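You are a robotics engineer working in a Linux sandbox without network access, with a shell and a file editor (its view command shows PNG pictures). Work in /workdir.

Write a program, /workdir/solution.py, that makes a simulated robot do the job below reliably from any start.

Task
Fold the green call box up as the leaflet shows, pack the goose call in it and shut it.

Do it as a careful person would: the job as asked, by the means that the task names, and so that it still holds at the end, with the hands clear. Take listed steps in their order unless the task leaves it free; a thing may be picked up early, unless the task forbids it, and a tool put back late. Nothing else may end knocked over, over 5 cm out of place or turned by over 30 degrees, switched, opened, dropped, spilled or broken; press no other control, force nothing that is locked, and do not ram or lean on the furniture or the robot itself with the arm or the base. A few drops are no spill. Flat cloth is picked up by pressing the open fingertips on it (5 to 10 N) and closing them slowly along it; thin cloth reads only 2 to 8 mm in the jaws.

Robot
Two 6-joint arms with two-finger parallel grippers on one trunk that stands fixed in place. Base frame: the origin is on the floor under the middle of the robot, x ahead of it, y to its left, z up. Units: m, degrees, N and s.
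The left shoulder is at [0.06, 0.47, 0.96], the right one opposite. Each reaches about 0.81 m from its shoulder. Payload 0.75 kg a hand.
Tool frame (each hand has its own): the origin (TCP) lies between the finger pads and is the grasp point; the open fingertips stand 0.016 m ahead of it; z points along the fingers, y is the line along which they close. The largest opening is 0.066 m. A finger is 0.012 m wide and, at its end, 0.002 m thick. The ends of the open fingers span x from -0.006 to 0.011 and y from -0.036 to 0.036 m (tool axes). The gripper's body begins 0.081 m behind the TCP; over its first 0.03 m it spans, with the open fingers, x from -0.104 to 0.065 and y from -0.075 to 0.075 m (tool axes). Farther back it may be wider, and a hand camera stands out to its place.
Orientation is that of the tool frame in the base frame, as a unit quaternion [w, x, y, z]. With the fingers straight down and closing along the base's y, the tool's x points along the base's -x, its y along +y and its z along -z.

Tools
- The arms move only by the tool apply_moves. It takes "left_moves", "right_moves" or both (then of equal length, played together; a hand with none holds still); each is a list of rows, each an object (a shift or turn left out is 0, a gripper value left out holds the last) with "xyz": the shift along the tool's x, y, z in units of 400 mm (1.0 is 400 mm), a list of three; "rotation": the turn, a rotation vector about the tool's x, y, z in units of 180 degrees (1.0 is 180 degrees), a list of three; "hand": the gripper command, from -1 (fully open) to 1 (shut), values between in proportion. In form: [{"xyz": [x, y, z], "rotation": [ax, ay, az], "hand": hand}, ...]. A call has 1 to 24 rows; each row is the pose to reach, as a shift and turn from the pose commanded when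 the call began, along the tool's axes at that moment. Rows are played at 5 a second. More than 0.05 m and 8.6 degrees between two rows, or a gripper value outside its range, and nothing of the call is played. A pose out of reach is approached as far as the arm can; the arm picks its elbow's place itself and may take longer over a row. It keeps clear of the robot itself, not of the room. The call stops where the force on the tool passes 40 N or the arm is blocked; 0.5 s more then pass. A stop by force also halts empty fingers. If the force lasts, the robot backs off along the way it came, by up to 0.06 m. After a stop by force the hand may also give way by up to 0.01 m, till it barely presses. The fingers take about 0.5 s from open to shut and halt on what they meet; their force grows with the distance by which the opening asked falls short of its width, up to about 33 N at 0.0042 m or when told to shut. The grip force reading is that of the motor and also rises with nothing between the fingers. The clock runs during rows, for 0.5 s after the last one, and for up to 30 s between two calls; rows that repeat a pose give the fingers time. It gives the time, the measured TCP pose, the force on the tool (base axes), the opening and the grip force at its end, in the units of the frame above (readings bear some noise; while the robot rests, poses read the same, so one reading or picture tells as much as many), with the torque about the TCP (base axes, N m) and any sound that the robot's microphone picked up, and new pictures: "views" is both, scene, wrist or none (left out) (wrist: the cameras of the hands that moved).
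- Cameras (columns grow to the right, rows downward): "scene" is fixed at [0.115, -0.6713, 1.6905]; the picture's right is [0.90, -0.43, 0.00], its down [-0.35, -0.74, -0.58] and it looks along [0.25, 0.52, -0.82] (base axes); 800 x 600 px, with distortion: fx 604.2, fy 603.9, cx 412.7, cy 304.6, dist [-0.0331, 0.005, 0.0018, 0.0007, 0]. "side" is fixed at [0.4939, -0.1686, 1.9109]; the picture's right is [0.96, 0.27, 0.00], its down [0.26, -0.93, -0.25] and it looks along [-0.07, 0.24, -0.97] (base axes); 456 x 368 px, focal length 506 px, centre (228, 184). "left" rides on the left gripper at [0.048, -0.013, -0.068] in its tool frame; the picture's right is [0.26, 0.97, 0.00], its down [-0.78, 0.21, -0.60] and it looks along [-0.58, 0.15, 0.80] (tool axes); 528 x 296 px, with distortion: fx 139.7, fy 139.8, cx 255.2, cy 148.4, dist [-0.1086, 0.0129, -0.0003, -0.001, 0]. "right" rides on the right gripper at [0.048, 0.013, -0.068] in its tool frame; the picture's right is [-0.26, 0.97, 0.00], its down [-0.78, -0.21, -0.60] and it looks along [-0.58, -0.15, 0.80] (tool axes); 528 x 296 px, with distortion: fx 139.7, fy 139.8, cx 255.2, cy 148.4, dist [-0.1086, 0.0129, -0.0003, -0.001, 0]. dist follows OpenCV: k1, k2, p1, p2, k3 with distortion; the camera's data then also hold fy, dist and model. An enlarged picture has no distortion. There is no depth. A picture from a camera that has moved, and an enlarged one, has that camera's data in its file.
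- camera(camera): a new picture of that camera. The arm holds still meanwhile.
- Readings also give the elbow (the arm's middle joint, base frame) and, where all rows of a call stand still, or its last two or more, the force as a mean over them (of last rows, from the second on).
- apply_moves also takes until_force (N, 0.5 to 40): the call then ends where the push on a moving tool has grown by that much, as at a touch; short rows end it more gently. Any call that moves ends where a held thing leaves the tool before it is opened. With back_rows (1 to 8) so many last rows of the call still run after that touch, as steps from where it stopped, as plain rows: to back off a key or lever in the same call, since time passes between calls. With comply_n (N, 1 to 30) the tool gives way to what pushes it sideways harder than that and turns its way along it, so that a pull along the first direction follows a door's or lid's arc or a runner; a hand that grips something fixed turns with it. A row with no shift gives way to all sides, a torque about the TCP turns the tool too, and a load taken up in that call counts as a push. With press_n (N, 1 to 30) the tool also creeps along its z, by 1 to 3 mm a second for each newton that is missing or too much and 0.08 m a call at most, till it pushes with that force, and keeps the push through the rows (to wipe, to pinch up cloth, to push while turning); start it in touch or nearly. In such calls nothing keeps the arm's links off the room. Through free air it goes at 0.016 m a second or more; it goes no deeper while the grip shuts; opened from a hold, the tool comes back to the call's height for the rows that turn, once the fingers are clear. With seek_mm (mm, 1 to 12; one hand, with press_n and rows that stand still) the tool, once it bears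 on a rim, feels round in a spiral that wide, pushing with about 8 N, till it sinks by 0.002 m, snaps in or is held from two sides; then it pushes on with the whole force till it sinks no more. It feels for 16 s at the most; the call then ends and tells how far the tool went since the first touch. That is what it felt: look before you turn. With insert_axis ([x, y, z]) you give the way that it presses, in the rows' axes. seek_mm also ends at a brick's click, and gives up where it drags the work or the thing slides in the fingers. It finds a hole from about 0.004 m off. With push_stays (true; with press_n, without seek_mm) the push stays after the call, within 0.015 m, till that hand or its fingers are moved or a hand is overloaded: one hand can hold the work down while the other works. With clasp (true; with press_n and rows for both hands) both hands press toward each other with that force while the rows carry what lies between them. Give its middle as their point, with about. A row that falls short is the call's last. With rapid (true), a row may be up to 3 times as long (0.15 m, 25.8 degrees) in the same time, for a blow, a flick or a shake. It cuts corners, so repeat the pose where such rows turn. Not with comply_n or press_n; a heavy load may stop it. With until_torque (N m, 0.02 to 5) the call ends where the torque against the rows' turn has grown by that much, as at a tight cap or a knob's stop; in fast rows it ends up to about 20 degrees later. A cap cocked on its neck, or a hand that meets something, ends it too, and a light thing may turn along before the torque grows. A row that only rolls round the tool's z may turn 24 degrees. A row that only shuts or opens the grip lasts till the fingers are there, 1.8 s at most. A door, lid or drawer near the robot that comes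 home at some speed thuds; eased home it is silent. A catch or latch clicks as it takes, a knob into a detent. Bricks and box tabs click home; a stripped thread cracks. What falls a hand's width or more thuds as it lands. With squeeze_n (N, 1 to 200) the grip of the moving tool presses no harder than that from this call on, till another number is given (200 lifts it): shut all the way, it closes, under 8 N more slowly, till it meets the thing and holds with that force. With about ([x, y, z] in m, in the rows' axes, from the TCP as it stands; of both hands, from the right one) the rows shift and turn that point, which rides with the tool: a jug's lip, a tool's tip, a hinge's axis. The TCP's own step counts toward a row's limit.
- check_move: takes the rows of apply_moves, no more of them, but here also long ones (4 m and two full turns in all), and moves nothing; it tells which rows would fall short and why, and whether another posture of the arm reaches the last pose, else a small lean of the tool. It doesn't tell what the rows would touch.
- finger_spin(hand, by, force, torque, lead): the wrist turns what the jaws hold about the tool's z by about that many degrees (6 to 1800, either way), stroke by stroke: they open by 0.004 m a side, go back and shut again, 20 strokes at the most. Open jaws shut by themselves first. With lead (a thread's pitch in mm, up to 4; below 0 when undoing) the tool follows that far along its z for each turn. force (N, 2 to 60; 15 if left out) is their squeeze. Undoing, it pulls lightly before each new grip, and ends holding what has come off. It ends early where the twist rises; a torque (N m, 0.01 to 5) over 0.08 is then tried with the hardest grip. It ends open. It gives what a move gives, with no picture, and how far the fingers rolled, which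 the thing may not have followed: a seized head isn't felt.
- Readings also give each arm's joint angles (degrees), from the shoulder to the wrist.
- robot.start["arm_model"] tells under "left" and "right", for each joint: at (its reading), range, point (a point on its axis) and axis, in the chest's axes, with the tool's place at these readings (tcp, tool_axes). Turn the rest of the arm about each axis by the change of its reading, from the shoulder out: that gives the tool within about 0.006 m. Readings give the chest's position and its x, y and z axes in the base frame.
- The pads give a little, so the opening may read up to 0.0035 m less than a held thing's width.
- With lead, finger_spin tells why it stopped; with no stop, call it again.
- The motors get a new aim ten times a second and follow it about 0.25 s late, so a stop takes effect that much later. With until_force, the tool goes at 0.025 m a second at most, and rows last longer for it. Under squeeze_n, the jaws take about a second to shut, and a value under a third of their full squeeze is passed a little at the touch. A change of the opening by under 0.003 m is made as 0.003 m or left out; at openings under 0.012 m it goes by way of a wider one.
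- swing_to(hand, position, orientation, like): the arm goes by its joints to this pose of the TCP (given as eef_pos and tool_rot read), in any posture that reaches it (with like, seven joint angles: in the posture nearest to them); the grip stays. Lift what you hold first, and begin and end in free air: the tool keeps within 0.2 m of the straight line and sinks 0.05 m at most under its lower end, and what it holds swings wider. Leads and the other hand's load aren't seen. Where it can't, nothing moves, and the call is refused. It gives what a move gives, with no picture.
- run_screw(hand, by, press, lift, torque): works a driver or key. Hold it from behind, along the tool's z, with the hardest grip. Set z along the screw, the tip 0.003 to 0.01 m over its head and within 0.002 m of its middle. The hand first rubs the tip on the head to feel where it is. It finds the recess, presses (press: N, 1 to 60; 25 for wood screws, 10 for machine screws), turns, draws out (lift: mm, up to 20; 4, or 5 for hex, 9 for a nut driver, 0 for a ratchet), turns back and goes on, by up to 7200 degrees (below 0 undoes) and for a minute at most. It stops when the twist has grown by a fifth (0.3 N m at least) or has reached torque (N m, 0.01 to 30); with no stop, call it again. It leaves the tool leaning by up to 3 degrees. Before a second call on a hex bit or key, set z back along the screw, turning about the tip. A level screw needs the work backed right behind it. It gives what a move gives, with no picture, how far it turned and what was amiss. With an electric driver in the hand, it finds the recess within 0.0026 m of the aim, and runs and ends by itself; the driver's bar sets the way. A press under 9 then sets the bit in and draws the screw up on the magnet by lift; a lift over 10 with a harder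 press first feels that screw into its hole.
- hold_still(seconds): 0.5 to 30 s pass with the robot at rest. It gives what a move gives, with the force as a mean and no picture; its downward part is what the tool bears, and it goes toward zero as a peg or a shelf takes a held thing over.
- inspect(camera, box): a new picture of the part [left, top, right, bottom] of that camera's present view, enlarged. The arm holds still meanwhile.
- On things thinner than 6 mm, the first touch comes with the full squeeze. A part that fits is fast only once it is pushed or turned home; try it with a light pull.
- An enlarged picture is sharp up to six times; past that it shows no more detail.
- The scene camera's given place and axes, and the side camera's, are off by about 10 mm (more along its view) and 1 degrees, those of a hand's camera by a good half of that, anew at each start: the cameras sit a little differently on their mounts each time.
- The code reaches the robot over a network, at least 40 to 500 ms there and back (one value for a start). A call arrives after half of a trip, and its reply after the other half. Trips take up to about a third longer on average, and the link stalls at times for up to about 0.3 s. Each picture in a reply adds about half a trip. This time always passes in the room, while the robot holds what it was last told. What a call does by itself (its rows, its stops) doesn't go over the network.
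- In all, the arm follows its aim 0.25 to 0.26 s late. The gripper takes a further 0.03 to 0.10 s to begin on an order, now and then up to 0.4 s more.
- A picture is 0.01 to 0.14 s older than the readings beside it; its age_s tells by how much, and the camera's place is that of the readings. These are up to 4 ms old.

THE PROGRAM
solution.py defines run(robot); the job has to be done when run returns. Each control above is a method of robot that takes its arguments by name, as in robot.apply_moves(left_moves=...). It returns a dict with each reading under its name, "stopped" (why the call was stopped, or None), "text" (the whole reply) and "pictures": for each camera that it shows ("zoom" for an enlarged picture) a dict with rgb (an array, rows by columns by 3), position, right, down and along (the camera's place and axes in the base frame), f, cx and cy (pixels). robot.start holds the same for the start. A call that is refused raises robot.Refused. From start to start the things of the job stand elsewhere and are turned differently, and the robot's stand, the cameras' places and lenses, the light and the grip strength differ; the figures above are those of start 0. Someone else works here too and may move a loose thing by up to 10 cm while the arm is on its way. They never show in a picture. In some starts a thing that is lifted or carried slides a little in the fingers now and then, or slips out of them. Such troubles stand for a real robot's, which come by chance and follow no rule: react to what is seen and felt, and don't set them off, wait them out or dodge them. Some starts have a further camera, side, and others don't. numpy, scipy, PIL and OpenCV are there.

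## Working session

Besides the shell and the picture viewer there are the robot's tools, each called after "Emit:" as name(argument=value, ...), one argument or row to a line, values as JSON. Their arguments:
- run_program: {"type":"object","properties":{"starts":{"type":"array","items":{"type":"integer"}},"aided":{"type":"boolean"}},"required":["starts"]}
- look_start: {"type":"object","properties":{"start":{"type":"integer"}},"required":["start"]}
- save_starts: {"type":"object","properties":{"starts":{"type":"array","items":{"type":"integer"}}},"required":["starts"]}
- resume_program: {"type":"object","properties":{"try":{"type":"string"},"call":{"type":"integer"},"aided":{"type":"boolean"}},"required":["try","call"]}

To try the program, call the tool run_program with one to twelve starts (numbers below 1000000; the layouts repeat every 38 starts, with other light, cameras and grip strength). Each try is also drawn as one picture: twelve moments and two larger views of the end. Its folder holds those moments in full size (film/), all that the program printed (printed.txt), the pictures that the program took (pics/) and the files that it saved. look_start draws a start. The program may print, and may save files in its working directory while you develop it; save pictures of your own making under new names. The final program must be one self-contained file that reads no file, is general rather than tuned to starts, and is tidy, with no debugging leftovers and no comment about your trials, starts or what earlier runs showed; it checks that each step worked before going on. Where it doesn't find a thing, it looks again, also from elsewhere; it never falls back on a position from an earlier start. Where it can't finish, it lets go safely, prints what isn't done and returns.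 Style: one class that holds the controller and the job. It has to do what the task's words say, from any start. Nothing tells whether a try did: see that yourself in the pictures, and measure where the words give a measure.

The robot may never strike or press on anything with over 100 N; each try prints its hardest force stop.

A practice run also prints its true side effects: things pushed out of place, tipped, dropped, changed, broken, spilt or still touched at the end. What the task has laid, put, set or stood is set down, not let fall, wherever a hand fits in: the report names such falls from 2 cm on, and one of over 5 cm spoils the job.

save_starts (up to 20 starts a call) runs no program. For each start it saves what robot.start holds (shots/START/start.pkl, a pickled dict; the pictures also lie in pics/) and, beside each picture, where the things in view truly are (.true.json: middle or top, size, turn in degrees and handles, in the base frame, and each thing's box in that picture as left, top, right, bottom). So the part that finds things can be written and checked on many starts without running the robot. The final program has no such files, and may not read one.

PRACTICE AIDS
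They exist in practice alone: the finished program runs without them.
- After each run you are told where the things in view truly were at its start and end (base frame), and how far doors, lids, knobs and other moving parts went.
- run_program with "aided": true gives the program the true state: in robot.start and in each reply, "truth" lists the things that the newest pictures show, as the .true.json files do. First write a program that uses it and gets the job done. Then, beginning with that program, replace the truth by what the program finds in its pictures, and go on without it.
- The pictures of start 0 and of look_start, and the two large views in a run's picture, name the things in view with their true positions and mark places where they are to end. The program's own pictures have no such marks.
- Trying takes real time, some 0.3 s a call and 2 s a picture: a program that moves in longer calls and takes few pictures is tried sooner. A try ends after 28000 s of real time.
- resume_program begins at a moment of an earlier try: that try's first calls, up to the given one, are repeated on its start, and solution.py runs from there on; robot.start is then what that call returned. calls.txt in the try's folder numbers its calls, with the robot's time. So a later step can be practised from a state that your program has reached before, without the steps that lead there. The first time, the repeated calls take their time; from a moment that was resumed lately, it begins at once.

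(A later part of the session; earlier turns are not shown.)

```bash
cd /workdir && cat src/a_head.py src/b_card.py
```

```text
"""Fold the green call box, pack the goose call in it and shut it.

Lengths are in mm, angles in degrees, forces in N. The box frame has its origin on the table under the middle of the
base, u toward the lid, v to the left and w up. Hand poses in it are written for the left hand and mirrored for the
right, so that a positive v always means the hand's own side.
"""
import re
from collections import namedtuple
from contextlib import suppress
from functools import partial

import cv2
import numpy as np
from scipy.ndimage import map_coordinates
from scipy.optimize import least_squares
from scipy.spatial.transform import Rotation

HANDS = ('left', 'right')
SIDE = {'left': 1, 'right': -1}
OTHER = {'left': 'right', 'right': 'left'}
OPEN = 66.0
FULL_GRIP = 200
TABLE = 740.0

# The arm: shoulder, links, joint limits and joint stiffness (N m per radian).
SHOULDER = {h: np.array([60.0, 470.0 * SIDE[h], 960.0]) for h in HANDS}
UPPER_ARM, FOREARM, WRIST = np.array([59.55, 0.0, 300.0]), 300.0, 199.7
TOOL_AT_ZERO = np.array([[0, 0, 1.0], [0, 1, 0], [-1, 0, 0]])
LIMITS = np.array([[-175, -104, 2, -175, -105, -175], [175, 70, 178, 175, 126, 175]])
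STIFFNESS = np.array([80.0, 210.0, 250.0, 70.0, 170.0, 50.0])
# How far a joint rests from its aim after moving up (first row) or down; shoulder and elbow per N m of weight.
TRAIL = np.array([[-0.1, 0.02, 0.02, -0.3, -0.4, -0.25], [0.12, 0.225, 0.3, 0.3, 0.1, 0.25]])
DOWN = np.diag([-1.0, 1.0, -1.0])

Pose = namedtuple('Pose', 'p R gap push')


class Trouble(Exception):
    """A step of the job could not be done."""


class Snag(Trouble):
    """A move was stopped for good."""


def cosd(a):
    return np.cos(np.radians(a))


def sind(a):
    return np.sin(np.radians(a))


def unit(v):
    return np.asarray(v, float) / np.linalg.norm(v)


def wrap(a, period=360):
    return (a + period / 2) % period - period / 2


def rx(a):
    return np.array([[1, 0, 0], [0, cosd(a), -sind(a)], [0, sind(a), cosd(a)]])


def ry(a):
    return np.array([[cosd(a), 0, sind(a)], [0, 1, 0], [-sind(a), 0, cosd(a)]])


def rz(a):
    return np.array([[cosd(a), -sind(a), 0], [sind(a), cosd(a), 0], [0, 0, 1]])


def turn_by(vector):
    return Rotation.from_rotvec(vector, degrees=True).as_matrix()


def turn_of(R):
    return Rotation.from_matrix(R).as_rotvec(degrees=True)


def aim(roll=0, out=0, back=0):
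    """A tool pointing down, rolled about the vertical, leant out to its own side and then back toward the lid."""
    return ry(back) @ rx(-out) @ rz(roll) @ DOWN


def aside(hand):
    """A pose clear of the work and of the cameras' view of it."""
    return Pose(np.array([340, 380 * SIDE[hand], 960.0]), DOWN, OPEN, np.zeros(3))


def blend(a, b, t):
    return Pose(a.p + t * (b.p - a.p), a.R @ turn_by(t * turn_of(a.R.T @ b.R)), a.gap + t * (b.gap - a.gap),
                a.push + t * (b.push - a.push))


def linkage(hand, q):
    """The TCP, the tool's axes, and a point on and the direction of every joint axis."""
    s, shoulder = -SIDE[hand], SHOULDER[hand]
    upper = rz(s * q[0]) @ ry(q[1])
    fore = upper @ ry(q[2] - 90)
    tool = fore @ rx(s * q[3]) @ ry(q[4])
    elbow = shoulder + upper @ UPPER_ARM
    wrist = elbow + FOREARM * fore[:, 0]
    points = np.array([shoulder, shoulder, elbow, wrist, wrist, wrist])
    axes = np.array([[0, 0, s], upper[:, 1], upper[:, 1], s * fore[:, 0], tool[:, 1], s * tool[:, 0]])
    return wrist + WRIST * tool[:, 0], tool @ rx(s * q[5]) @ TOOL_AT_ZERO, points, axes


def forward(hand, q):
    return linkage(hand, q)[:2]


def jacobian(hand, q):
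    """The TCP's shift per radian of each joint."""
    p, _, points, axes = linkage(hand, q)
    return np.cross(axes, p - points).T


def inverse(hand, p, R, near=None):
    """The joint angles that reach a pose with the elbow up, or None: nearest to `near`, else with the wrist down."""
    s, length = -SIDE[hand], np.linalg.norm(UPPER_ARM)
    wrist = p - WRIST * R[:, 2] - SHOULDER[hand]
    waist, out, far = np.degrees(np.arctan2(wrist[1], wrist[0])), np.hypot(*wrist[:2]), np.linalg.norm(wrist)
    if not 100 < far < length + FOREARM - 0.1:
        return None
    rise = np.degrees(np.arctan2(wrist[2], out) + np.arccos((length**2 + far**2 - FOREARM**2) / (2 * length * far)))
    shoulder = 90 - rise - np.degrees(np.arctan2(UPPER_ARM[0], UPPER_ARM[2]))
    dip = np.degrees(np.arctan2(length * sind(rise) - wrist[2], out - length * cosd(rise)))
    M = (rz(waist) @ ry(dip)).T @ R @ TOOL_AT_ZERO.T
    found = []
    for g in (1, -1):
        last = [s * np.arctan2(g * M[1, 0], -g * M[2, 0]), g * np.arccos(np.clip(M[0, 0], -1, 1)),
                s * np.arctan2(g * M[0, 1], g * M[0, 2])]
        found.append(np.r_[s * waist, shoulder, dip - shoulder + 90, np.degrees(last)])
    if near is None:
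        return found[0]
    return min((near + wrap(q - near) for q in found), key=lambda q: np.abs(q - near).sum())


def stretch(hand, pose):
    """How far the wrist is from the shoulder."""
    return np.linalg.norm(pose.p - WRIST * pose.R[:, 2] - SHOULDER[hand])


def within_reach(hand, pose, pivot):
    """The pose, leant about a pivot toward the shoulder if the arm would be all but stretched."""
    angle = np.clip((stretch(hand, pose) - 588) / 3.3, 0, 15)
    turn = turn_by(angle * unit(np.cross(pose.R[:, 2], pivot - SHOULDER[hand])))
    return pose._replace(p=pivot + turn @ (pose.p - pivot), R=turn @ pose.R)


def trail(hand, q, way):
    """How far the joints come to rest from their aim, given the way (+1, -1 or 0) each has last moved."""
    p, R, (shoulder, _, elbow, wrist, *_), _ = linkage(hand, q)
    out = unit(np.r_[(wrist - shoulder)[:2], 0])
    masses = [(0.8, shoulder + 0.7 * (elbow - shoulder)), (0.32, elbow + 0.35 * (wrist - elbow)),
              (0.41, elbow + 0.88 * (wrist - elbow)), (0.12, wrist + 50 * R[:, 2]), (0.85, p + R @ [-18, 0, -95])]
    load = np.ones(6)
    load[1] = 0.00981 * sum(m * (x - shoulder) @ out for m, x in masses)
    load[2] = 0.00981 * sum(m * (x - elbow) @ out for m, x in masses[1:])
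    return load * (TRAIL[0] + TRAIL[1] + way * (TRAIL[0] - TRAIL[1])) / 2


def strain(hand, q, push):
    """How far the joints' aims must lead for the tool to push with a force."""
    return np.degrees(jacobian(hand, q).T @ push / 1000 / STIFFNESS)


def both_ways(half):
    return half + [(u, -v) for u, v in half[::-1]]


def blank():
    """The panels of the flat blank, parents first: parent, a point on the crease, the way it folds up from, outline."""
    ear = [(54, 95), (110, 95), (108.5, 117), (95.5, 141.8), (54, 141.8)]
    flap = [(212.1, 82), (244, 82), (252.5, 80.3), (259.6, 75.6), (264.3, 68.5), (266, 60)]
    wing = [(114.5, 86.9), (116, 93), (120.5, 104), (128, 115), (141, 127), (156.5, 138.3), (187, 138.3), (204.5, 86.9)]
    panels = {'base': (None, None, None, both_ways([(-51.5, 98.3), (51.5, 98.3)])),
              'front': ('base', (-51.5, 0), (-1, 0), both_ways([(-102, 0), (-105, 7), (-112, 10), (-112, 95), (-51.5, 95)])),
              'back': ('base', (51.5, 0), (1, 0), both_ways([(51.5, 95), (112.6, 95)])),
              'lid': ('back', (112.6, 0), (1, 0), both_ways([(112.6, 86.9), (212.1, 86.9)])),
              'flap': ('lid', (212.1, 0), (1, 0), both_ways(flap))}
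    for hand, s in SIDE.items():
        for name, parent, v, outline in (
                ('front ear', 'front', 95, [(-u, v) for u, v in ear]), ('back ear', 'back', 95, ear),
                ('outer', 'base', 98.3, [(-52.7, 98.3), (-52.7, 159.3), (52.7, 159.3), (52.7, 98.3)]),
                ('top', hand + ' outer', 159.3, [(-48.5, 159.3), (-48.3, 166.1), (48.3, 166.1), (48.5, 159.3)]),
                ('inner', hand + ' top', 166.1, [(-48.3, 166.1), (-45.6, 224.3), (-10, 224.3), (-9, 227.9), (9, 227.9),
                                                 (10, 224.3), (45.6, 224.3), (48.3, 166.1)]),
                ('wing', 'lid', 86.9, wing)):
            panels[hand + ' ' + name] = (parent, (0, s * v), (0, s), [(u, s * v) for u, v in outline])
    return panels


def rim(outline):
    """Points 6 mm apart round an outline, the direction of the outline at each, and whether it is a corner."""
    points = []
    for a, b in zip(np.array(outline, float), np.roll(outline, -1, axis=0)):
        count = int(np.ceil(np.linalg.norm(b - a) / 6))
        points += [[*(a + (b - a) * k / count), 0, *unit(b - a), 0, k == 0] for k in range(count)]
    return np.array(points)


PANELS = blank()
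RIMS = [rim(outline) for *_, outline in PANELS.values()]
RIM, OWNER = np.vstack(RIMS), np.repeat(np.arange(len(RIMS)), [len(r) for r in RIMS])
OUTLINE = RIM[:, :2]
EARS, WINGS = ([name for name in PANELS if name.endswith(kind)] for kind in ('ear', 'wing'))
# A state of the box: the place and turn of its base, and the angle of every crease.
FLAT = dict.fromkeys(['x', 'y', 'z', 'yaw', 'pitch', 'roll', *list(PANELS)[1:]], 0.0)
AFLOAT = dict(x=30, y=30, z=30, yaw=8, pitch=6, roll=6)  # how far the box may seem off to an uncalibrated camera
GAZES = ((0, 55, 0, 240), (-80, 50, 0, 220), (-60, 25, -25, 240), (0, 20, -30, 200), (60, 25, -20, 240), (80, 40, 10, 220),
         (0, 30, 22, 260), (0, 15, 0, 150))


def placement(box):
    return np.array([box['x'], box['y'], box['z']]), rz(box['yaw']) @ ry(box['pitch']) @ rx(box['roll'])


def folded(box):
    """The rim points of all panels in a state: their places in the card's middle plane, directions and normals."""
    p, R = placement(box)
    frames = {'base': (p + 1.5 * R[:, 2], R)}
    for name, (parent, crease, way, _) in list(PANELS.items())[1:]:
        (p, R), crease = frames[parent], np.array([*crease, 0])
        turned = R @ (ry(-way[0] * box[name]) if way[0] else rx(way[1] * box[name]))
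        frames[name] = (p + (R - turned) @ crease, turned)
    p, R = (np.array(part)[OWNER] for part in zip(*frames.values()))
    return p + np.einsum('nij,nj->ni', R, RIM[:, :3]), np.einsum('nij,nj->ni', R, RIM[:, 3:6]), R[:, :, 2]


PINS = [(u, s * v) for u, v in ((80, 115), (-80, 115), (20, 135), (15, 190), (170, 110), (175, 65), (238, 45),
                                (-85, 65), (80, 65)) for s in (1, -1)]
DECK = 250  # the fingertips keep this far ahead of the robot
# Where the box lies for each part of the work, and where the call waits, if the table reaches under these places.
PLACES = {'blank': (335, 50, TABLE), 'ears': (385, 0, TABLE), 'sides': (400, 0, TABLE), 'lid': (358, 18, TABLE)}
CALL_PLACES = np.linspace((580, -265, TABLE + 16), (530, -152, TABLE + 16), 6)
FOOTING = np.array([(380, -95, TABLE), (380, 95, TABLE), (333, -40, TABLE), (333, 40, TABLE), (306, 18, TABLE)])
FRONT, BACK, WALL, LID = -1, 1, 61.0, 99.5
LOCKED_SIDE = {'outer': 90, 'top': 94, 'inner': 86, 'front ear': 90, 'back ear': 90}


def moment(angle):
    """The moment (N mm) of a long crease that is bent this far for the first time."""
    return 480 * np.radians(min(angle, 14 + 0.43 * (angle - 14)))


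def along(end, angle):
    """The direction up the front or back wall, and its inward normal, when it is folded by an angle."""
    return np.array([end * cosd(angle), 0, sind(angle)]), np.array([-end * sind(angle), 0, cosd(angle)])


def on_wall(end, radius, angle, v=0.0):
    """A place on the outer face of the front or back wall."""
    up, inward = along(end, angle)
    return [end * 51.5, v, 1.5] + radius * up - 1.5 * inward


def across(angle):
    """The direction along a panel of the side flap that has turned by an angle, and its inward normal."""
    return np.array([0, cosd(angle), sind(angle)]), np.array([0, -sind(angle), cosd(angle)])


def on_inner_wall(outer, inner, radius):
    """A place on the face of the inner wall that lay on the table, when the two walls have turned by these angles."""
    crease = [0, 98.3, 1.5] + WALL * across(outer)[0] + 6.8 * across((outer + inner) / 2)[0]
    return crease + radius * across(inner)[0] - 1.5 * across(inner)[1]


def on_lid(lid, length, inside=0.0, v=0.0):
    """A place this far up the lid and inside its middle plane, when the lid is shut by an angle."""
    up, inward = along(BACK, 90 + lid)
    return [51.5, v, 1.5 + WALL] + length * up + inside * inward


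def on_flap(lid, flap, radius):
    """A place on the outer face of the tuck flap."""
    up, inward = along(BACK, 90 + lid + flap)
    return on_lid(lid, LID) + radius * up - 1.5 * inward
```

```bash
cd /workdir && cat src/c_ctl.py src/d_look.py
```

```text
class BoxPacker:
    """The controller of both arms and the job."""

    def __init__(self, robot):
        self.robot = robot
        self.reply = robot.start
        self.offset = {h: np.zeros(6) for h in HANDS}
        self.way = {h: np.zeros(6) for h in HANDS}
        self.command = {h: self.reading(h) for h in HANDS}
        self.goal = {h: Pose(*self.reading(h), OPEN, np.zeros(3)) for h in HANDS}
        self.box = {**FLAT, 'x': 350, 'y': 60, 'z': TABLE}
        self.known = dict.fromkeys(['flap', *WINGS], 0)  # creases that are locked or still flat
        self.place = {}
        self.sounds = []
        self.calibrated = False
        self.mount = {}
        for camera, picture in robot.start['pictures'].items():
            view, (p, R) = view_of(picture), self.reading(camera) if camera in HANDS else (np.zeros(3), np.eye(3))
            self.mount[camera] = R.T @ (view.p - p), R.T @ view.R

    @property
    def origin(self):
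        return np.array([self.box['x'], self.box['y'], TABLE])

    @property
    def yaw(self):
        return self.box['yaw']

    def expect(self, place, yaw):
        self.box.update(x=place[0], y=place[1], yaw=yaw)

    def off_place(self, name):
        return np.linalg.norm(self.origin - self.place[name])

    def in_box_frame(self, point):
        return rz(self.yaw).T @ (point - self.origin)

    # ---------------------------------------------------------------- the arms

    def call(self, name, **arguments):
        reply = getattr(self.robot, name)(**arguments)
        if 'left_eef_pos' in reply:
            self.reply = reply
        return reply

    def reading(self, hand):
        w, *xyz = self.reply[hand + '_tool_rot']
        return 1000 * np.array(self.reply[hand + '_eef_pos']), Rotation.from_quat(xyz + [w]).as_matrix()

    def joints(self, hand):
        """The six joint readings, refined by the finer reading of the TCP."""
        q = np.delete(np.array(self.reply[hand + '_joint angles'], float), 2)
        J = np.radians(jacobian(hand, q))
        return q + J.T @ np.linalg.solve(J @ J.T + 2 * np.eye(3), self.reading(hand)[0] - forward(hand, q)[0])

    def pose(self, hand):
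        """Where the tool truly is, as far as the calibration tells."""
        return Pose(*forward(hand, self.joints(hand) + self.offset[hand]), self.goal[hand].gap, np.zeros(3))

    def gap(self, hand):
        return 1000 * self.reply[hand + '_finger_gap']

    def bears(self, hand):
        """Whether something holds the pushing hand back: with nothing there, the soft arm goes on past its goal."""
        return (self.pose(hand).p - self.goal[hand].p) @ unit(self.goal[hand].push) < 12

    def move(self, step=45, turn=8, firm=False, **arguments):
        """Lead one hand or both through lists of poses, in rows of at most `step` and `turn`."""
        routes = {h: arguments.pop(h) for h in HANDS if h in arguments}
        paths = {h: [self.goal[h]] for h in routes}
        for i in range(max(map(len, routes.values()))):
            legs = {h: (paths[h][-1], route[min(i, len(route) - 1)]) for h, route in routes.items()}
            size = max(max(np.linalg.norm(b.p - a.p) / step, np.linalg.norm(turn_of(a.R.T @ b.R)) / turn)
                       for a, b in legs.values())
            count = max(1, int(np.ceil(size - 1e-6)))
            for h, (a, b) in legs.items():
                paths[h] += [blend(a, b, (k + 1) / count) for k in range(count)]
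        self.play({h: self.aims(h, path, firm) for h, path in paths.items()}, **arguments)

    def aims(self, hand, path, firm=False):
        """For each pose after the first, the pose to command so that the soft joints get there.

        With `firm` the push is a least value: the friction of shoulder and elbow is taken to work against it.
        """
        q, way, held, rows = self.joints(hand), self.way[hand], None, []
        for pose in path:
            q = inverse(hand, pose.p, pose.R, q + self.offset[hand])
            if q is None:
                raise Snag('the %s arm cannot reach its work' % hand)
            q = q - self.offset[hand]
            lead = strain(hand, q, pose.push)
            target = q + lead
            if held is None:
                held = target
                continue
            moved = np.abs(target - held) > 0.06
            way, held = np.where(moved, np.sign(target - held), way), np.where(moved, target, held)
            if firm:
                way[1:3] = np.where(np.abs(lead) > 0.1, np.sign(lead), way)[1:3]
            rows.append((Pose(*forward(hand, target - trail(hand, q, way)), pose.gap, pose.push), pose, way))
        return rows

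    def play(self, rows, again='.', **options):
        """Send rows of (command, goal, way), split to the size and number that a call takes.

        The readings hold friction and jolts, so a first stop whose reason matches `again` does not end the move.
        """
        steps = {h: [] for h in rows}
        last = {h: Pose(*self.command[h], self.goal[h].gap, np.zeros(3)) for h in rows}
        for row in zip(*rows.values()):
            size = max(max(np.linalg.norm(r[0].p - last[h].p) / 49.5,
                           np.linalg.norm(turn_of(last[h].R.T @ r[0].R)) / 8.55) for h, r in zip(rows, row))
            count = max(1, int(np.ceil(size)))
            for h, r in zip(rows, row):
                steps[h] += [(blend(last[h], r[0], (k + 1) / count), r[1], r[2]) for k in range(count)]
                last[h] = r[0]
        for first in range(0, max(map(len, steps.values())), 24):
            moves = {}
            for h in steps:
                part, (p, R) = steps[h][first:first + 24], self.command[h]
                moves[h + '_moves'] = [dict(xyz=(R.T @ (c.p - p) / 400).tolist(),
                                            rotation=(turn_of(R.T @ c.R) / 180).tolist(),
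                                            hand=float(np.clip(1 - 2 * c.gap / OPEN, -1, 1))) for c, _, _ in part]
                self.command[h], self.goal[h], self.way[h] = part[-1][0][:2], part[-1][1], part[-1][2]
            reply = self.call('apply_moves', **moves, **options)
            self.sounds.append(reply.get('heard') or '')
            if reply['stopped']:
                holding = {h: [goal] * 2 for h, goal in self.goal.items() if h not in rows and goal.push.any()}
                for h in HANDS:
                    self.take_over(h)
                if holding and again:
                    self.move(step=10, again=None, **holding)
                row = again and re.search(r'row (\d+).*' + again, reply['stopped'])
                if not row:
                    raise Snag(reply['stopped'])
                return self.move(step=12, again=None, **options, **{
                    h: [goal for _, goal, _ in steps[h][first + int(row[1]) - 1:]] for h in steps})
            if 'out of reach' in reply['text']:
                for h in steps:
                    self.take_over(h)
                return

    def steer(self, hand, poses, step=8):
        """Go from pose to pose, learning on the way the sideways force that the soft waist joint has to make up for."""
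        extra = np.zeros(3)
        for pose in poses:
            self.move(step=step, **{hand: [pose._replace(push=pose.push + extra)]})
            lever = jacobian(hand, self.joints(hand))[:, 0]
            lag = lever @ (pose.p - self.pose(hand).p) / (lever @ lever)
            extra += 900 * STIFFNESS[0] * lag * lever / (lever @ lever)
            extra *= min(1, 8 / np.linalg.norm(extra))

    def travel(self, **poses):
        """Take hands through free air by their joints, to the posture with the wrist bent downward."""
        ends = {h: inverse(h, pose.p, pose.R) for h, pose in poses.items()}
        if any(q is None for q in ends.values()):
            raise Snag('an arm cannot reach its work')
        starts = {h: self.joints(h) + self.offset[h] for h in poses}
        count = 1
        while True:
            paths = {h: [Pose(*forward(h, starts[h] + k / count * (ends[h] - starts[h])), pose.gap, np.zeros(3))
                         for k in range(count + 1)] for h, pose in poses.items()}
            size = max(max(np.linalg.norm(b.p - a.p) / 47, np.linalg.norm(turn_of(a.R.T @ b.R)) / 8.3,
                           np.abs(ends[h] - starts[h]).max() / count / 12)
                       for h, path in paths.items() for a, b in zip(path, path[1:]))
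            if size <= 1:
                return self.play({h: self.aims(h, path) for h, path in paths.items()})
            count = max(count + 1, int(count * size))

    def take_over(self, hand):
        """Command the pose that keeps the hand where it is: rows count from the commanded pose, which a stop hides."""
        q, self.goal[hand], self.way[hand] = self.joints(hand), self.pose(hand), np.zeros(6)
        p, R = self.command[hand] = forward(hand, q - trail(hand, q, 0))
        try:
            self.call('swing_to', hand=hand, position=(p / 1000).tolist(),
                      orientation=np.roll(Rotation.from_matrix(R).as_quat(), 1).tolist())
        except self.robot.Refused:  # too near the other hand for a swing
            self.command[hand] = self.reading(hand)

    def wait(self, seconds):
        self.call('hold_still', seconds=seconds)

    def tip(self, hand, point, R, gap=0.0, finger=0, push=(0, 0, 0), depth=0.0):
        """The pose that puts a fingertip (+1 or -1 along the tool's y, 0 between them) at a point of the box frame.

        With `depth` the place that far up the fingers goes there instead.
        """
        mirror = np.diag([1.0, SIDE[hand], 1.0])
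        axes = rz(self.yaw) @ mirror
        tcp = np.asarray(point, float) - R @ [2.5, finger * gap / 2, 16 - depth]
        pose = Pose(self.origin + axes @ tcp, axes @ R @ mirror, float(gap), axes @ np.asarray(push, float))
        return within_reach(hand, pose, self.origin + axes @ point)

    def shifted(self, hand, by, gap=None):
        """The hand's goal, moved in the box frame and with no push."""
        goal = self.goal[hand]
        by = rz(self.yaw) @ np.multiply(by, [1, SIDE[hand], 1])
        return Pose(goal.p + by, goal.R, goal.gap if gap is None else gap, np.zeros(3))

    # ---------------------------------------------------------------- the cameras

    def view(self, camera):
        """A new picture, placed where the calibration says that the camera is."""
        view = view_of(self.call('camera', camera=camera)['pictures'][camera])
        p, R = mounted(camera, self.mount[camera], self.joints(camera) + self.offset[camera] if camera in HANDS else None)
        return view._replace(p=p, R=R)

    def gaze(self, hand, target, roll=0, out=35, back=0, distance=220):
        """The pose in which a hand, and so its camera, points at a place on the table."""
        mirror = np.diag([1.0, SIDE[hand], 1.0])
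        R = mirror @ aim(roll, out, back) @ mirror
        return Pose(np.r_[target[:2], TABLE] - distance * R[:, 2], R, OPEN, np.zeros(3))

    def find_blank(self):
        """Search the whole table for the flat blank."""
        for out, back, distance in ((30, -10, 330), (45, -20, 350), (20, 0, 330)):
            self.travel(**{h: self.gaze(h, (370, 50 + 110 * SIDE[h]), 0, out, back, distance) for h in HANDS})
            views = [self.view(camera) for camera in self.mount]
            for first in views:
                box = search([first], {**FLAT, 'x': 350, 'y': 60, 'z': TABLE}, 260, 180)
                fits = [fit([view], search([view], box, 70, 8), AFLOAT) for view in views]
                seen = [state for state, agreed in fits if agreed > 0.8]
                if len(seen) >= 2:
                    return {**box, **{name: np.median([state[name] for state in seen]) for name in 'xy'}}
        raise Trouble('the flat blank is not to be seen')

    def calibrate(self):
        """Learn the joints' offsets and the cameras' places from many views of the flat blank."""
        def shoot(camera):
            view = self.view(camera)
            seen, agreed = fit([view], search([view], box, 60, 8), AFLOAT)
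            if agreed > 0.8:
                shots.append((camera, self.joints(camera) if camera in HANDS else None, view, edges(view, seen, 2)))

        for hand in HANDS:
            self.take_over(hand)
        box, shots = self.find_blank(), []
        middle = placement(box)[0] + rz(box['yaw']) @ [60, 0, 0]
        for hand in HANDS:
            target = np.clip(middle[0], 340, 400), SIDE[hand] * np.clip(SIDE[hand] * middle[1], -40, 150)
            self.travel(**{OTHER[hand]: aside(OTHER[hand])})
            for gaze in GAZES:
                self.travel(**{hand: self.gaze(hand, target, *gaze)})
                shoot(hand)
        self.travel(right=aside('right'))
        for camera in self.mount.keys() - HANDS:
            shoot(camera)
        views = {h: [view for camera, _, view, _ in shots if camera == h] for h in HANDS}
        if min(map(len, views.values())) < 4:
            return
        self.mount.update({h: on_fingers(views[h], self.mount[h]) for h in HANDS})
        box, offset, mount, spread = adjust(box, shots, self.offset, self.mount)
        self.calibrated = spread < 2
        if self.calibrated:
            self.box, self.offset = box, offset
            self.mount = {camera: mount[camera] for camera, *_ in shots}
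            self.goal = {h: self.pose(h) for h in HANDS}

    def survey(self, out, back, distance):
        """Pictures from all cameras, with both hands held off to the sides and aimed at the box."""
        points = folded(self.box)[0]
        middle = (points.min(axis=0) + points.max(axis=0)) / 2
        target = np.clip(middle[:2], (330, -60), (430, 160))
        self.travel(**{h: self.gaze(h, target + (0, 25 * SIDE[h]), 0, out, back, distance) for h in HANDS})
        return [self.view(camera) for camera in self.mount]

    def choose_places(self):
        """Move the places of the work inward if the table's edge runs too near where the hands press."""
        inward, edge = table_edge(self.survey(45, -5, 300))
        shift = inward * np.clip(edge + 15 - (FOOTING @ inward).min(), 0, 60)
        self.place = {name: place + shift for name, place in PLACES.items()}
        self.place['call'] = next((place for place in CALL_PLACES if place @ inward > edge + 35), CALL_PLACES[-1])

    def look(self, **unsure):
        """Find the box again, and the angles of its creases: those named may be so far from what is expected."""
        self.box.update(self.known)
        loose = {'x': 12, 'y': 12, 'yaw': 5, **{name: 4 for name in list(PANELS)[1:] if name not in self.known}, **unsure}
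        fits = []
        for stand in ((45, -5, 300), (55, -20, 320), (38, 8, 340)):
            views = self.survey(*stand)
            for span, turn in ((30, 12), (130, 40)):
                box = settle(views, search(views, self.box, span, turn), {n: a for n, a in loose.items() if a > 4})
                fits.append(fit(views, box, {name: min(a, 20) for name, a in loose.items()}))
                box, agreed = max(fits, key=lambda found: found[1])
                if agreed > 0.7 - 0.03 * (len(fits) - 1):
                    self.box = box
                    return
        raise Trouble('the box is not to be seen in a shape that is known')
```

```bash
cd /workdir && cat src/e_fold.py src/f_sides.py
```

```text
    # ---------------------------------------------------------------- turning the flat blank

    def pin(self, hand, origin, yaw, place, height, push=(0, 0, 0)):
        """The shut fingertips over a place of the blank, when that lies at this origin and yaw."""
        p = origin + rz(yaw) @ [*place, height]
        R = ry(np.clip((340 - p[0]) / 10, -15, 10)) @ rx(-18 * SIDE[hand]) @ DOWN
        return Pose(p - R @ [2.5, 0, 16], R, 0.0, np.asarray(push, float))

    def drag(self, origin, yaw):
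        """Slide the blank toward an origin and yaw under one fingertip of each hand, as far as one stroke goes."""
        def extent(angle):
            return (OUTLINE @ rz(angle)[0, :2]).max()

        limit = max(origin[0] + 225, self.origin[0] + extent(self.yaw) - 20)  # the leaflet stands beyond
        path = [(self.origin, self.yaw)]
        for t in np.linspace(0, 1, 21)[1:]:
            o, a = self.origin + t * (origin - self.origin), self.yaw + t * (yaw - self.yaw)
            path.append((np.r_[max(min(o[0], limit - extent(a)), min(path[-1][0][0] + 15, 270)), o[1:]], a))

        def strokes(hand, place):
            for i, (o, a) in enumerate(path):
                pose = self.pin(hand, o, a, place, 3)
                if pose.p[0] < DECK or not 250 < stretch(hand, pose) < 575:
                    return i
            return len(path)

        def merit(pair):
            count = min(reach[h][place] for h, place in zip(HANDS, pair))
            apart = [rz(a)[:2, :2] @ np.subtract(*pair) for _, a in path[:count]]
            count = next((i for i, d in enumerate(apart) if d[1] < 60 or np.hypot(*d) < 220), count)
            return count, np.hypot(*np.subtract(*pair))

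        reach = {h: {place: strokes(h, place) for place in PINS} for h in HANDS}
        pair = max(((a, b) for a in PINS for b in PINS), key=merit)
        path, places = path[:merit(pair)[0]], dict(zip(HANDS, pair))
        if len(path) < 2:
            raise Trouble('the blank lies where the hands cannot turn it')
        self.travel(**{h: self.pin(h, *path[0], places[h], 70) for h in HANDS})
        self.move(**{h: [self.pin(h, *path[0], places[h], 12)] for h in HANDS})
        routes = {}
        for h in HANDS:
            track = [self.pin(h, *stage, places[h], 3, (0, 0, -8)) for stage in path]
            routes[h] = [blend(self.goal[h], track[0], 0.7), track[0], track[0]]
            for a, b in zip(track, track[1:]):
                routes[h].append(b._replace(push=b.push + 3.5 * unit(b.p - a.p + 1e-9)))
            routes[h] += [track[-1], self.pin(h, *path[-1], places[h], 15), self.pin(h, *path[-1], places[h], 80)]
        self.move(step=25, **routes)
        self.expect(*path[-1])

    def lay_blank(self):
        """Bring the blank to where both hands can work on it, with its lid to the left."""
        for _ in range(8):
            if abs(wrap(self.yaw - 95)) < 6 and self.off_place('blank') < 25:
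                return
            self.drag(self.place['blank'], 95)
            self.look()
        raise Trouble('the blank does not follow the fingers')

    # ---------------------------------------------------------------- the front and back walls

    def blade(self, end, point, gap, lean=45, push=(0, 0, 0)):
        """The lower fingertip of the hand that works at this end of the box, leaning away from it."""
        return self.tip('left' if end == BACK else 'right', point, aim(-90 * end, 0, lean * end), gap, 1, push)

    def hold_base(self, end, height=6, force=0, u=None):
        """Both fingertips of the hand that works at this end, spread over the base or over another place `u`."""
        return self.tip('left' if end == BACK else 'right', (u or 15 * end, -22 * end, height), aim(0, 0, 35 * end), 60,
                        push=(0, 0, -force))

    def pry_front(self, clear, low):
        """Raise the edge of the flat front wall by friction alone, until its crease takes a set.

        The fingertip is too blunt to slide under, and it jams on the table. So it is set down `clear` of the edge,
        and the soft waist joint swings it against the edge while it is slowly eased off the table.
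        """
        def raised(angle):
            up, normal = along(FRONT, angle)
            return self.blade(FRONT, on_wall(FRONT, WALL - 0.5, angle, 32) + 0.4 * normal - [0, 0, low], 36, 15,
                              min(20 * angle, 290 + 2.4 * angle) / WALL * normal - 20 * up)

        def swung(short, up, push=0, down=0):
            R = rz(-np.degrees(short / inward))
            return Pose(SHOULDER['right'] + R @ reach + [0, 0, up], R @ raised(0).R, 36,
                        push * unit(lever * inward) - [0, 0, down])

        reach = raised(0).p - SHOULDER['right']
        lever = np.cross([0, 0, 1], reach)
        inward = lever @ rz(self.yaw)[:, 0]
        self.travel(right=swung(15, 60), left=self.hold_base(BACK, 60))
        self.move(step=20, right=[swung(clear, 7 + low)], left=[self.hold_base(BACK, 15)])
        self.move(step=2, right=[swung(clear, 0, 0, 3)], left=[self.hold_base(BACK, force=14)])
        first, *rest = map(raised, (2.8, 3.8, 5.2, 6.6, *np.linspace(8.5, 38, 16)))
        route = [blend(swung(clear, 0, 2, 3), swung(0, 0, 3, 3), t) for t in (0.3, 0.6)]
        self.move(step=12, right=route + [blend(swung(0, 0, 3, 3), first, t) for t in np.linspace(0, 1, 20)])
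        self.move(step=12, firm=True, right=rest)
        self.move(step=12, right=[raised(19)._replace(push=np.zeros(3)), swung(22, 20)])
        self.move(right=[swung(30, 90)], left=[self.hold_base(BACK, 12), self.hold_base(BACK, 90)])

    def lift_lid(self):
        """Press the sprung front wall flat, which tips the far end up, and give the lid's crease a set from below."""
        def stick(u, w):
            return self.blade(BACK, (u, 0, w), 0, 40)

        on_front, on_back = (partial(self.hold_base, FRONT, u=u) for u in (-92, 78))
        self.travel(right=on_front(60), left=stick(300, 60))
        self.move(step=10, right=[on_front(6, 6)], left=[stick(295, 12)])
        self.move(step=15, left=[stick(240, 12)])
        self.move(step=20, right=[on_front(55), on_back(60)])
        self.move(step=8, right=[on_back(15), on_back(6, 12)])
        self.move(step=15, left=[stick(236, 40), stick(222, 84), stick(222, 84), stick(245, 45), stick(300, 30)])
        self.move(left=[stick(300, 90)], right=[on_back(12), self.hold_base(FRONT, 90)])

    def height(self, panel):
        return folded(self.box)[0][OWNER == list(PANELS).index(panel), 2].max() - TABLE

    def loosen(self):
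        """Give the front wall and the lid enough of a set for a finger to get under them."""
        for count, clear in enumerate((5, 7, 4, 9) * 4):
            self.lay_blank()
            if self.height('front') < 17:
                self.pry_front(clear, count / 3)
            elif self.height('flap') < 14:
                self.lift_lid()
            else:
                return
            self.look(front=25, back=6, lid=12, flap=6)
        raise Trouble('no fingertip gets under the blank')

    def bend(self, end, angle, radius, gap=0, lean=50, share=1.0):
        """A fingertip on the front or back wall, with a share of the force that first bends it so far."""
        return self.blade(end, on_wall(end, radius, angle, -22 * end), gap, lean,
                          along(end, angle)[1] * share * moment(angle) / radius)

    def fold_front(self):
        """Get under the front wall and overbend it. The finger stays on it, which holds the box down."""
        self.travel(right=self.blade(FRONT, (-135, 22, 70), 50, 50), left=self.hold_base(BACK, 70))
        self.move(step=20, right=[self.blade(FRONT, (-125, 22, 14), 50, 50)], left=[self.hold_base(BACK, 15)])
        self.move(step=4, right=[self.blade(FRONT, (u, 22, 5), 50, 50) for u in (-118, -102)],
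                  left=[self.hold_base(BACK, force=10)])
        self.move(step=10, right=[self.blade(FRONT, on_wall(FRONT, WALL, a, 22) + [9, 0, -7.5], 55 - a / 3, 55 - a / 3,
                                             along(FRONT, a)[1] * moment(a) / WALL) for a in (23, 31)])
        for angles in ((40, 50, 60), (70, 80, 90), (100, 110, 120), (128, 134, 140)):
            self.move(right=[self.bend(FRONT, a, 44, 25, min(40 + a / 10, 52)) for a in angles])
        if not self.bears('right'):
            raise Snag('the finger missed the front wall')
        self.move(right=[self.bend(FRONT, 140, 44, 0, 52)], left=[self.hold_base(BACK, 12), self.shifted('left', (60, 0, 90))])

    def fold_back(self):
        """Raise the lid out of the way, reach under it to the back wall and bend that in."""
        def finger(u, w, gap=OPEN):
            return self.blade(BACK, (u, 0, w), gap) if gap else self.blade(BACK, (u, -22, w), 0, 50)

        def lid(angle):
            up, inward = along(BACK, 1.66 * angle)
            return self.blade(BACK, on_wall(BACK, WALL, angle) + 92 * up, OPEN, 45, inward * moment(angle) / 150)

        self.travel(left=finger(285, 70))
        self.move(step=15, left=[finger(285, 14)])
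        self.move(step=6, left=[finger(278, 5), finger(252, 5)])
        self.move(step=15, left=[finger(238, 60), *map(lid, (25, 32, 40, 48, 56, 64))])
        self.move(step=25, left=[*map(lid, (52, 40, 30)), finger(235, 150), finger(240, 100, 0), finger(235, 25, 0)])
        self.move(step=15, left=[finger(110, 25, 0)])
        self.move(left=[self.bend(BACK, a, 53) for a in (*range(50, 125, 10), 128, 135)])

    def set_walls(self):
        """Let the front wall rise, overbend the back wall in its turn and let that rise too: both then stand square."""
        def front(angle, radius):
            return self.bend(FRONT, angle, radius, 0, 52, max(0, angle - 90) / 60)

        def back(angle, force):
            return self.bend(BACK, angle, 53)._replace(push=force * rz(self.yaw) @ [-0.25, 0, -1])

        self.wait(15)
        self.move(right=[front(*stage) for stage in ((132, 44), (122, 42), (110, 38), (98, 34), (86, 30))],
                  left=[blend(self.goal['left'], back(136, 10), t) for t in np.linspace(0.2, 1, 5)])
        self.move(left=[back(141, 12), back(145, 14), back(149, 16)])
        self.wait(25)
        self.move(left=[back(a, max(0, a - 90) / 5.5) for a in range(145, 60, -10)])
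        self.move(left=[self.shifted('left', (60, 0, 20))], right=[self.shifted('right', (-50, 0, 30))])
        self.box.update({'front': 88, 'back': 88, 'lid': -6, **dict.fromkeys(EARS, -16)})

    def fold_walls(self):
        self.look()
        self.loosen()
        self.fold_front()
        self.fold_back()
        self.set_walls()

    def walls_stand(self):
        self.look(front=80, back=80, lid=20, **dict.fromkeys(EARS, 20))
        return self.box['front'] > 72 and self.box['back'] > 68

    # ---------------------------------------------------------------- the ears and the side walls

    def pinch(self, height, gap, v=30):
        """The right hand astride the front wall."""
        return self.tip('right', (-51.5, v, height), aim(90), gap)

    def turn_box(self):
        """Take the box by its front wall and slide it round, so that each hand faces one of its sides."""
        self.travel(right=self.pinch(100, 44))
        self.move(step=15, right=[self.pinch(28, 44), self.pinch(28, 0), self.pinch(28, 0)])
        (first, start), route = (self.origin, self.yaw), []
        for t in np.linspace(0, 1, 17)[1:]:
            self.expect(first + t**2 * (self.place['ears'] - first), (1 - t) * start)
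            route.append(self.pinch(28, 0))
        self.move(right=route)
        self.move(step=15, right=[self.pinch(28, 0), self.pinch(28, 30), self.pinch(100, 30)])

    def box_placed(self):
        self.look()
        return self.off_place('ears') < 20 and abs(wrap(self.yaw)) < 6

    def press_base(self, hand, v=15):
        """Hold the box down with the shut fingertips on its base."""
        def stick(height, force=0):
            return self.tip(hand, (-8, v, height), aim(180, 5, -9), push=(0, 0, -force))

        self.travel(**{hand: stick(110)})
        self.move(step=25, **{hand: [stick(14)]})
        self.move(step=4, **{hand: [stick(3, 12)]})

    def fold_ear(self, hand, end):
        def stick(angle, share=1.0, clear=0):
            up, inward = np.array([-end * sind(angle), cosd(angle), 0]), np.array([-end * cosd(angle), -sind(angle), 0])
            R = rz(end * 14 * max(0, angle - 60) / 95) @ aim(-90, 52)
            return self.tip(hand, [end * 53, 95, 15] + 32 * up - (3.5 + clear) * inward, R,
                            push=inward * share * 0.28 * moment(max(angle, 0)) / 32)

        start = stick(-25, clear=26)
        self.move(**{hand: [start._replace(p=start.p + rz(self.yaw) @ [0, 45 * SIDE[hand], 10]), start]})
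        for angles in ((0, 20, 40, 60), (80, 100, 120), (135, 147, 156)):
            self.move(step=8, **{hand: [stick(a) for a in angles]})
        self.wait(10)
        self.move(step=8, **{hand: [stick(a, max(0, a - 90) / 70) for a in (140, 120, 100, 80)]})
        self.move(**{hand: [self.shifted(hand, (0, 75, 12))]})

    def fold_ears(self, hand):
        self.travel(**{hand: self.tip(hand, (70, 190, 80), aim(-90, 52))})
        self.press_base(OTHER[hand])
        for end in (BACK, FRONT):
            self.fold_ear(hand, end)
        self.box.update({'front': 72, 'back': 69, hand + ' front ear': 103, hand + ' back ear': 96})
        self.move(**{hand: [self.shifted(hand, (0, 0, 90))], OTHER[hand]: [self.shifted(OTHER[hand], (0, 0, 110))]})

    def ears_in(self, hand):
        self.look(front=15, back=15, **{hand + ' front ear': 100, hand + ' back ear': 100})
        return min(self.box[hand + ' front ear'], self.box[hand + ' back ear']) > 75

    def laid_across(self, hand, u, v, w, force=0, lean=62):
        """The shut fingers laid across the top of a side wall."""
        return self.tip(hand, (u, v, w), aim(0, lean), push=(0, 0, -force))

    def grip_front(self, hand, height, gap, force=0, tilt=0, v=40, ahead=0):
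        """A hand astride the front wall, out of the other hand's way; `tilt` raises the box's far side."""
        edge = np.array([0, 98.3, 0])
        return self.tip(hand, edge + rx(-tilt) @ ([-51.5 - ahead, v, height] - edge), aim(90, 0.55 * v + tilt), gap,
                        push=(0, 0, -force))

    def hold_front(self, hand, origin, yaw, v=40):
        """Take the box by its front wall, slide it to a place and hold it down there."""
        if SIDE[hand] * self.origin[1] < -90:  # too far off for this hand
            self.hold_front(OTHER[hand], origin, yaw, v)
            self.let_go(OTHER[hand])
        grip = partial(self.grip_front, hand, v=v)
        self.travel(**{hand: grip(125, 50, ahead=30), OTHER[hand]: aside(OTHER[hand])})
        self.move(step=15, **{hand: [grip(80, 50), *(grip(33, gap) for gap in (50, 0, 0))]})
        if self.gap(hand) < 1:
            raise Snag('the fingers missed the front wall')
        self.expect(origin, yaw)
        self.move(step=10, turn=3, **{hand: [grip(35, 0), grip(33, 0, 10)]})

    def let_go(self, hand):
        stages = ((0, 0, 0), (0, 0, 30), (0, 45, 30), (-30, 90, 30))
        self.move(step=15, **{hand: [self.shifted(hand, (u, 0, w), gap) for u, w, gap in stages]})

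    def raise_back(self):
        """Press the back wall upright by its right ear: where it sags, its left ear stands in the way of the side."""
        on_ear = partial(self.laid_across, 'right')
        self.travel(right=on_ear(-10, 125, 110), left=aside('left'))
        self.move(right=[on_ear(24, 76, 72)])
        self.move(step=4, right=[on_ear(21, 76, 60, 3), on_ear(7, 76, 48, 6)])
        self.move(right=[on_ear(10, 76, 70), on_ear(-10, 125, 110)])

    def roll_side(self, hand):
        """Raise the outer wall and roll the inner wall over the ears: one finger backs the one, one leads the other."""
        other = OTHER[hand]

        def finger(point, lean, gap=0, push=(0, 0, 0), which=-1):
            return self.tip(hand, np.add(point, (3, 0, 0)), rx(-lean) @ aim(back=np.clip(lean, 0, 30) / 3 - 25), gap, which, push)

        def lead(*stages):
            self.move(step=12, **{hand: [finger(on_inner_wall(outer, inner, radius), lean, gap, 2 * across(inner)[1])
                                         for outer, inner, radius, lean, gap in stages]})

        def backing(outer, clear=3):
            up, inward = across(outer)
            return finger([0, 98.3, 1.5] + 42 * up - clear * inward, 56, OPEN, which=1)

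        if self.box[hand + ' outer'] < 25:
            self.travel(**{hand: finger((0, 265, 70), 47)})
            self.move(step=15, turn=3, **{other: [self.grip_front(other, 33, 0, 2, 13)], hand: [finger((0, 255, 18), 47)]})
            self.move(step=15, **{hand: [finger((0, 205, 18), 47)]})
            self.move(turn=3, **{other: [self.grip_front(other, 33, 0), self.grip_front(other, 33, 0, 10)]})
            lead((22, 30, 38, 50, 0), (35, 48, 38, 50, 0), (52, 75, 38, 50, 30), (65, 98, 38, 52, 62))
            lead((78, 118, 39, 54, 63), (90, 135, 40, 54, 63), (90, 165, 42, 35, 57))
        else:
            self.travel(**{hand: finger((0, 200, 50), 56, OPEN, which=1)})
            self.move(step=12, **{hand: [backing(70, 25), backing(70), backing(86)]})
            lead((90, 165, 42, 35, 57))
        lead((90, 185, 42, 22, 52), (90, 200, 42, 11, 47))
        lead((90, 225, 42, 0, 37), (90, 245, 42, -7, 26))
        self.box.update(front=89, back=87, **{hand + ' ' + name: angle for name, angle in LOCKED_SIDE.items()})

    def seat_tab(self, hand):
        """Pinch the rolled side shut, then slide down it with a light grip till the tab clicks into its slot.

        The tab drags over the base on its way, so the hand leans out while it closes: that lifts the inner wall.
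        """
        def astride(height, gap=0, lean=0, force=0):
            return self.tip(hand, (4, 92, height), rx(-lean) @ aim(back=-25), gap, push=(0, 0, -force))

        for _ in range(3):
            gaps = np.linspace(self.gap(hand), 8, 6)[1:]
            closing = [astride(28 + k / 2, gap, 2.5 * k - 5) for k, gap in enumerate(gaps)]
            self.move(squeeze_n=FULL_GRIP, **{hand: closing + [astride(30, 0, 4), astride(30, 0, 2)]})
            if self.gap(hand) < 11:
                self.move(squeeze_n=10, **{hand: [astride(29)] * 3})
                with suppress(Snag):
                    self.move(step=2, firm=True, again='left the tool', **{hand: [astride(27, 0, -1, 9), astride(16, 0, -3, 9)]})
                if 'click' in self.sounds:
                    break
            gap = self.gap(hand) + 5
            self.move(**{hand: [self.shifted(hand, (0, 0, 0), gap)] * 2 + [astride(27, gap, -7)]})
        gap = 30 if 'click' in self.sounds else OPEN
        self.move(step=15, squeeze_n=FULL_GRIP, **{hand: [astride(22, gap)] * 2 + [astride(120, gap)]})

    def press_side(self, hand):
        """Press on top of the rolled side, so that its tab is fully home."""
        self.move(**{hand: [self.laid_across(hand, -5, 82, 110), self.laid_across(hand, -5, 82, 74)]})
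        for force in (8, 14):
            self.move(step=3, **{hand: [self.laid_across(hand, -5, 82, 65, force)] * 2})
            if 'click' in self.sounds:
                break
        self.move(step=20, **{hand: [self.laid_across(hand, -5, 82, 80), self.laid_across(hand, -5, 110, 110)]})

    def lock_side(self, hand):
        if self.box[hand + ' outer'] < 78:
            self.sounds.clear()
            if hand == 'left':
                self.raise_back()
            self.hold_front(OTHER[hand], self.place['sides'], -11 * SIDE[hand])
            self.roll_side(hand)
            self.seat_tab(hand)
            self.let_go(OTHER[hand])
            if 'click' not in self.sounds:
                return
        self.press_side(hand)

    def side_locked(self, hand):
        clicked = 'click' in self.sounds
        self.look(front=15, back=15, **{hand + name: 70 for name in (' outer', ' top', ' inner')[:1 if clicked else 3]})
        if not clicked or self.box[hand + ' outer'] < 78:
            return False
        self.known.update(front=90, back=89, **{hand + ' ' + name: angle for name, angle in LOCKED_SIDE.items()})
        return True
```

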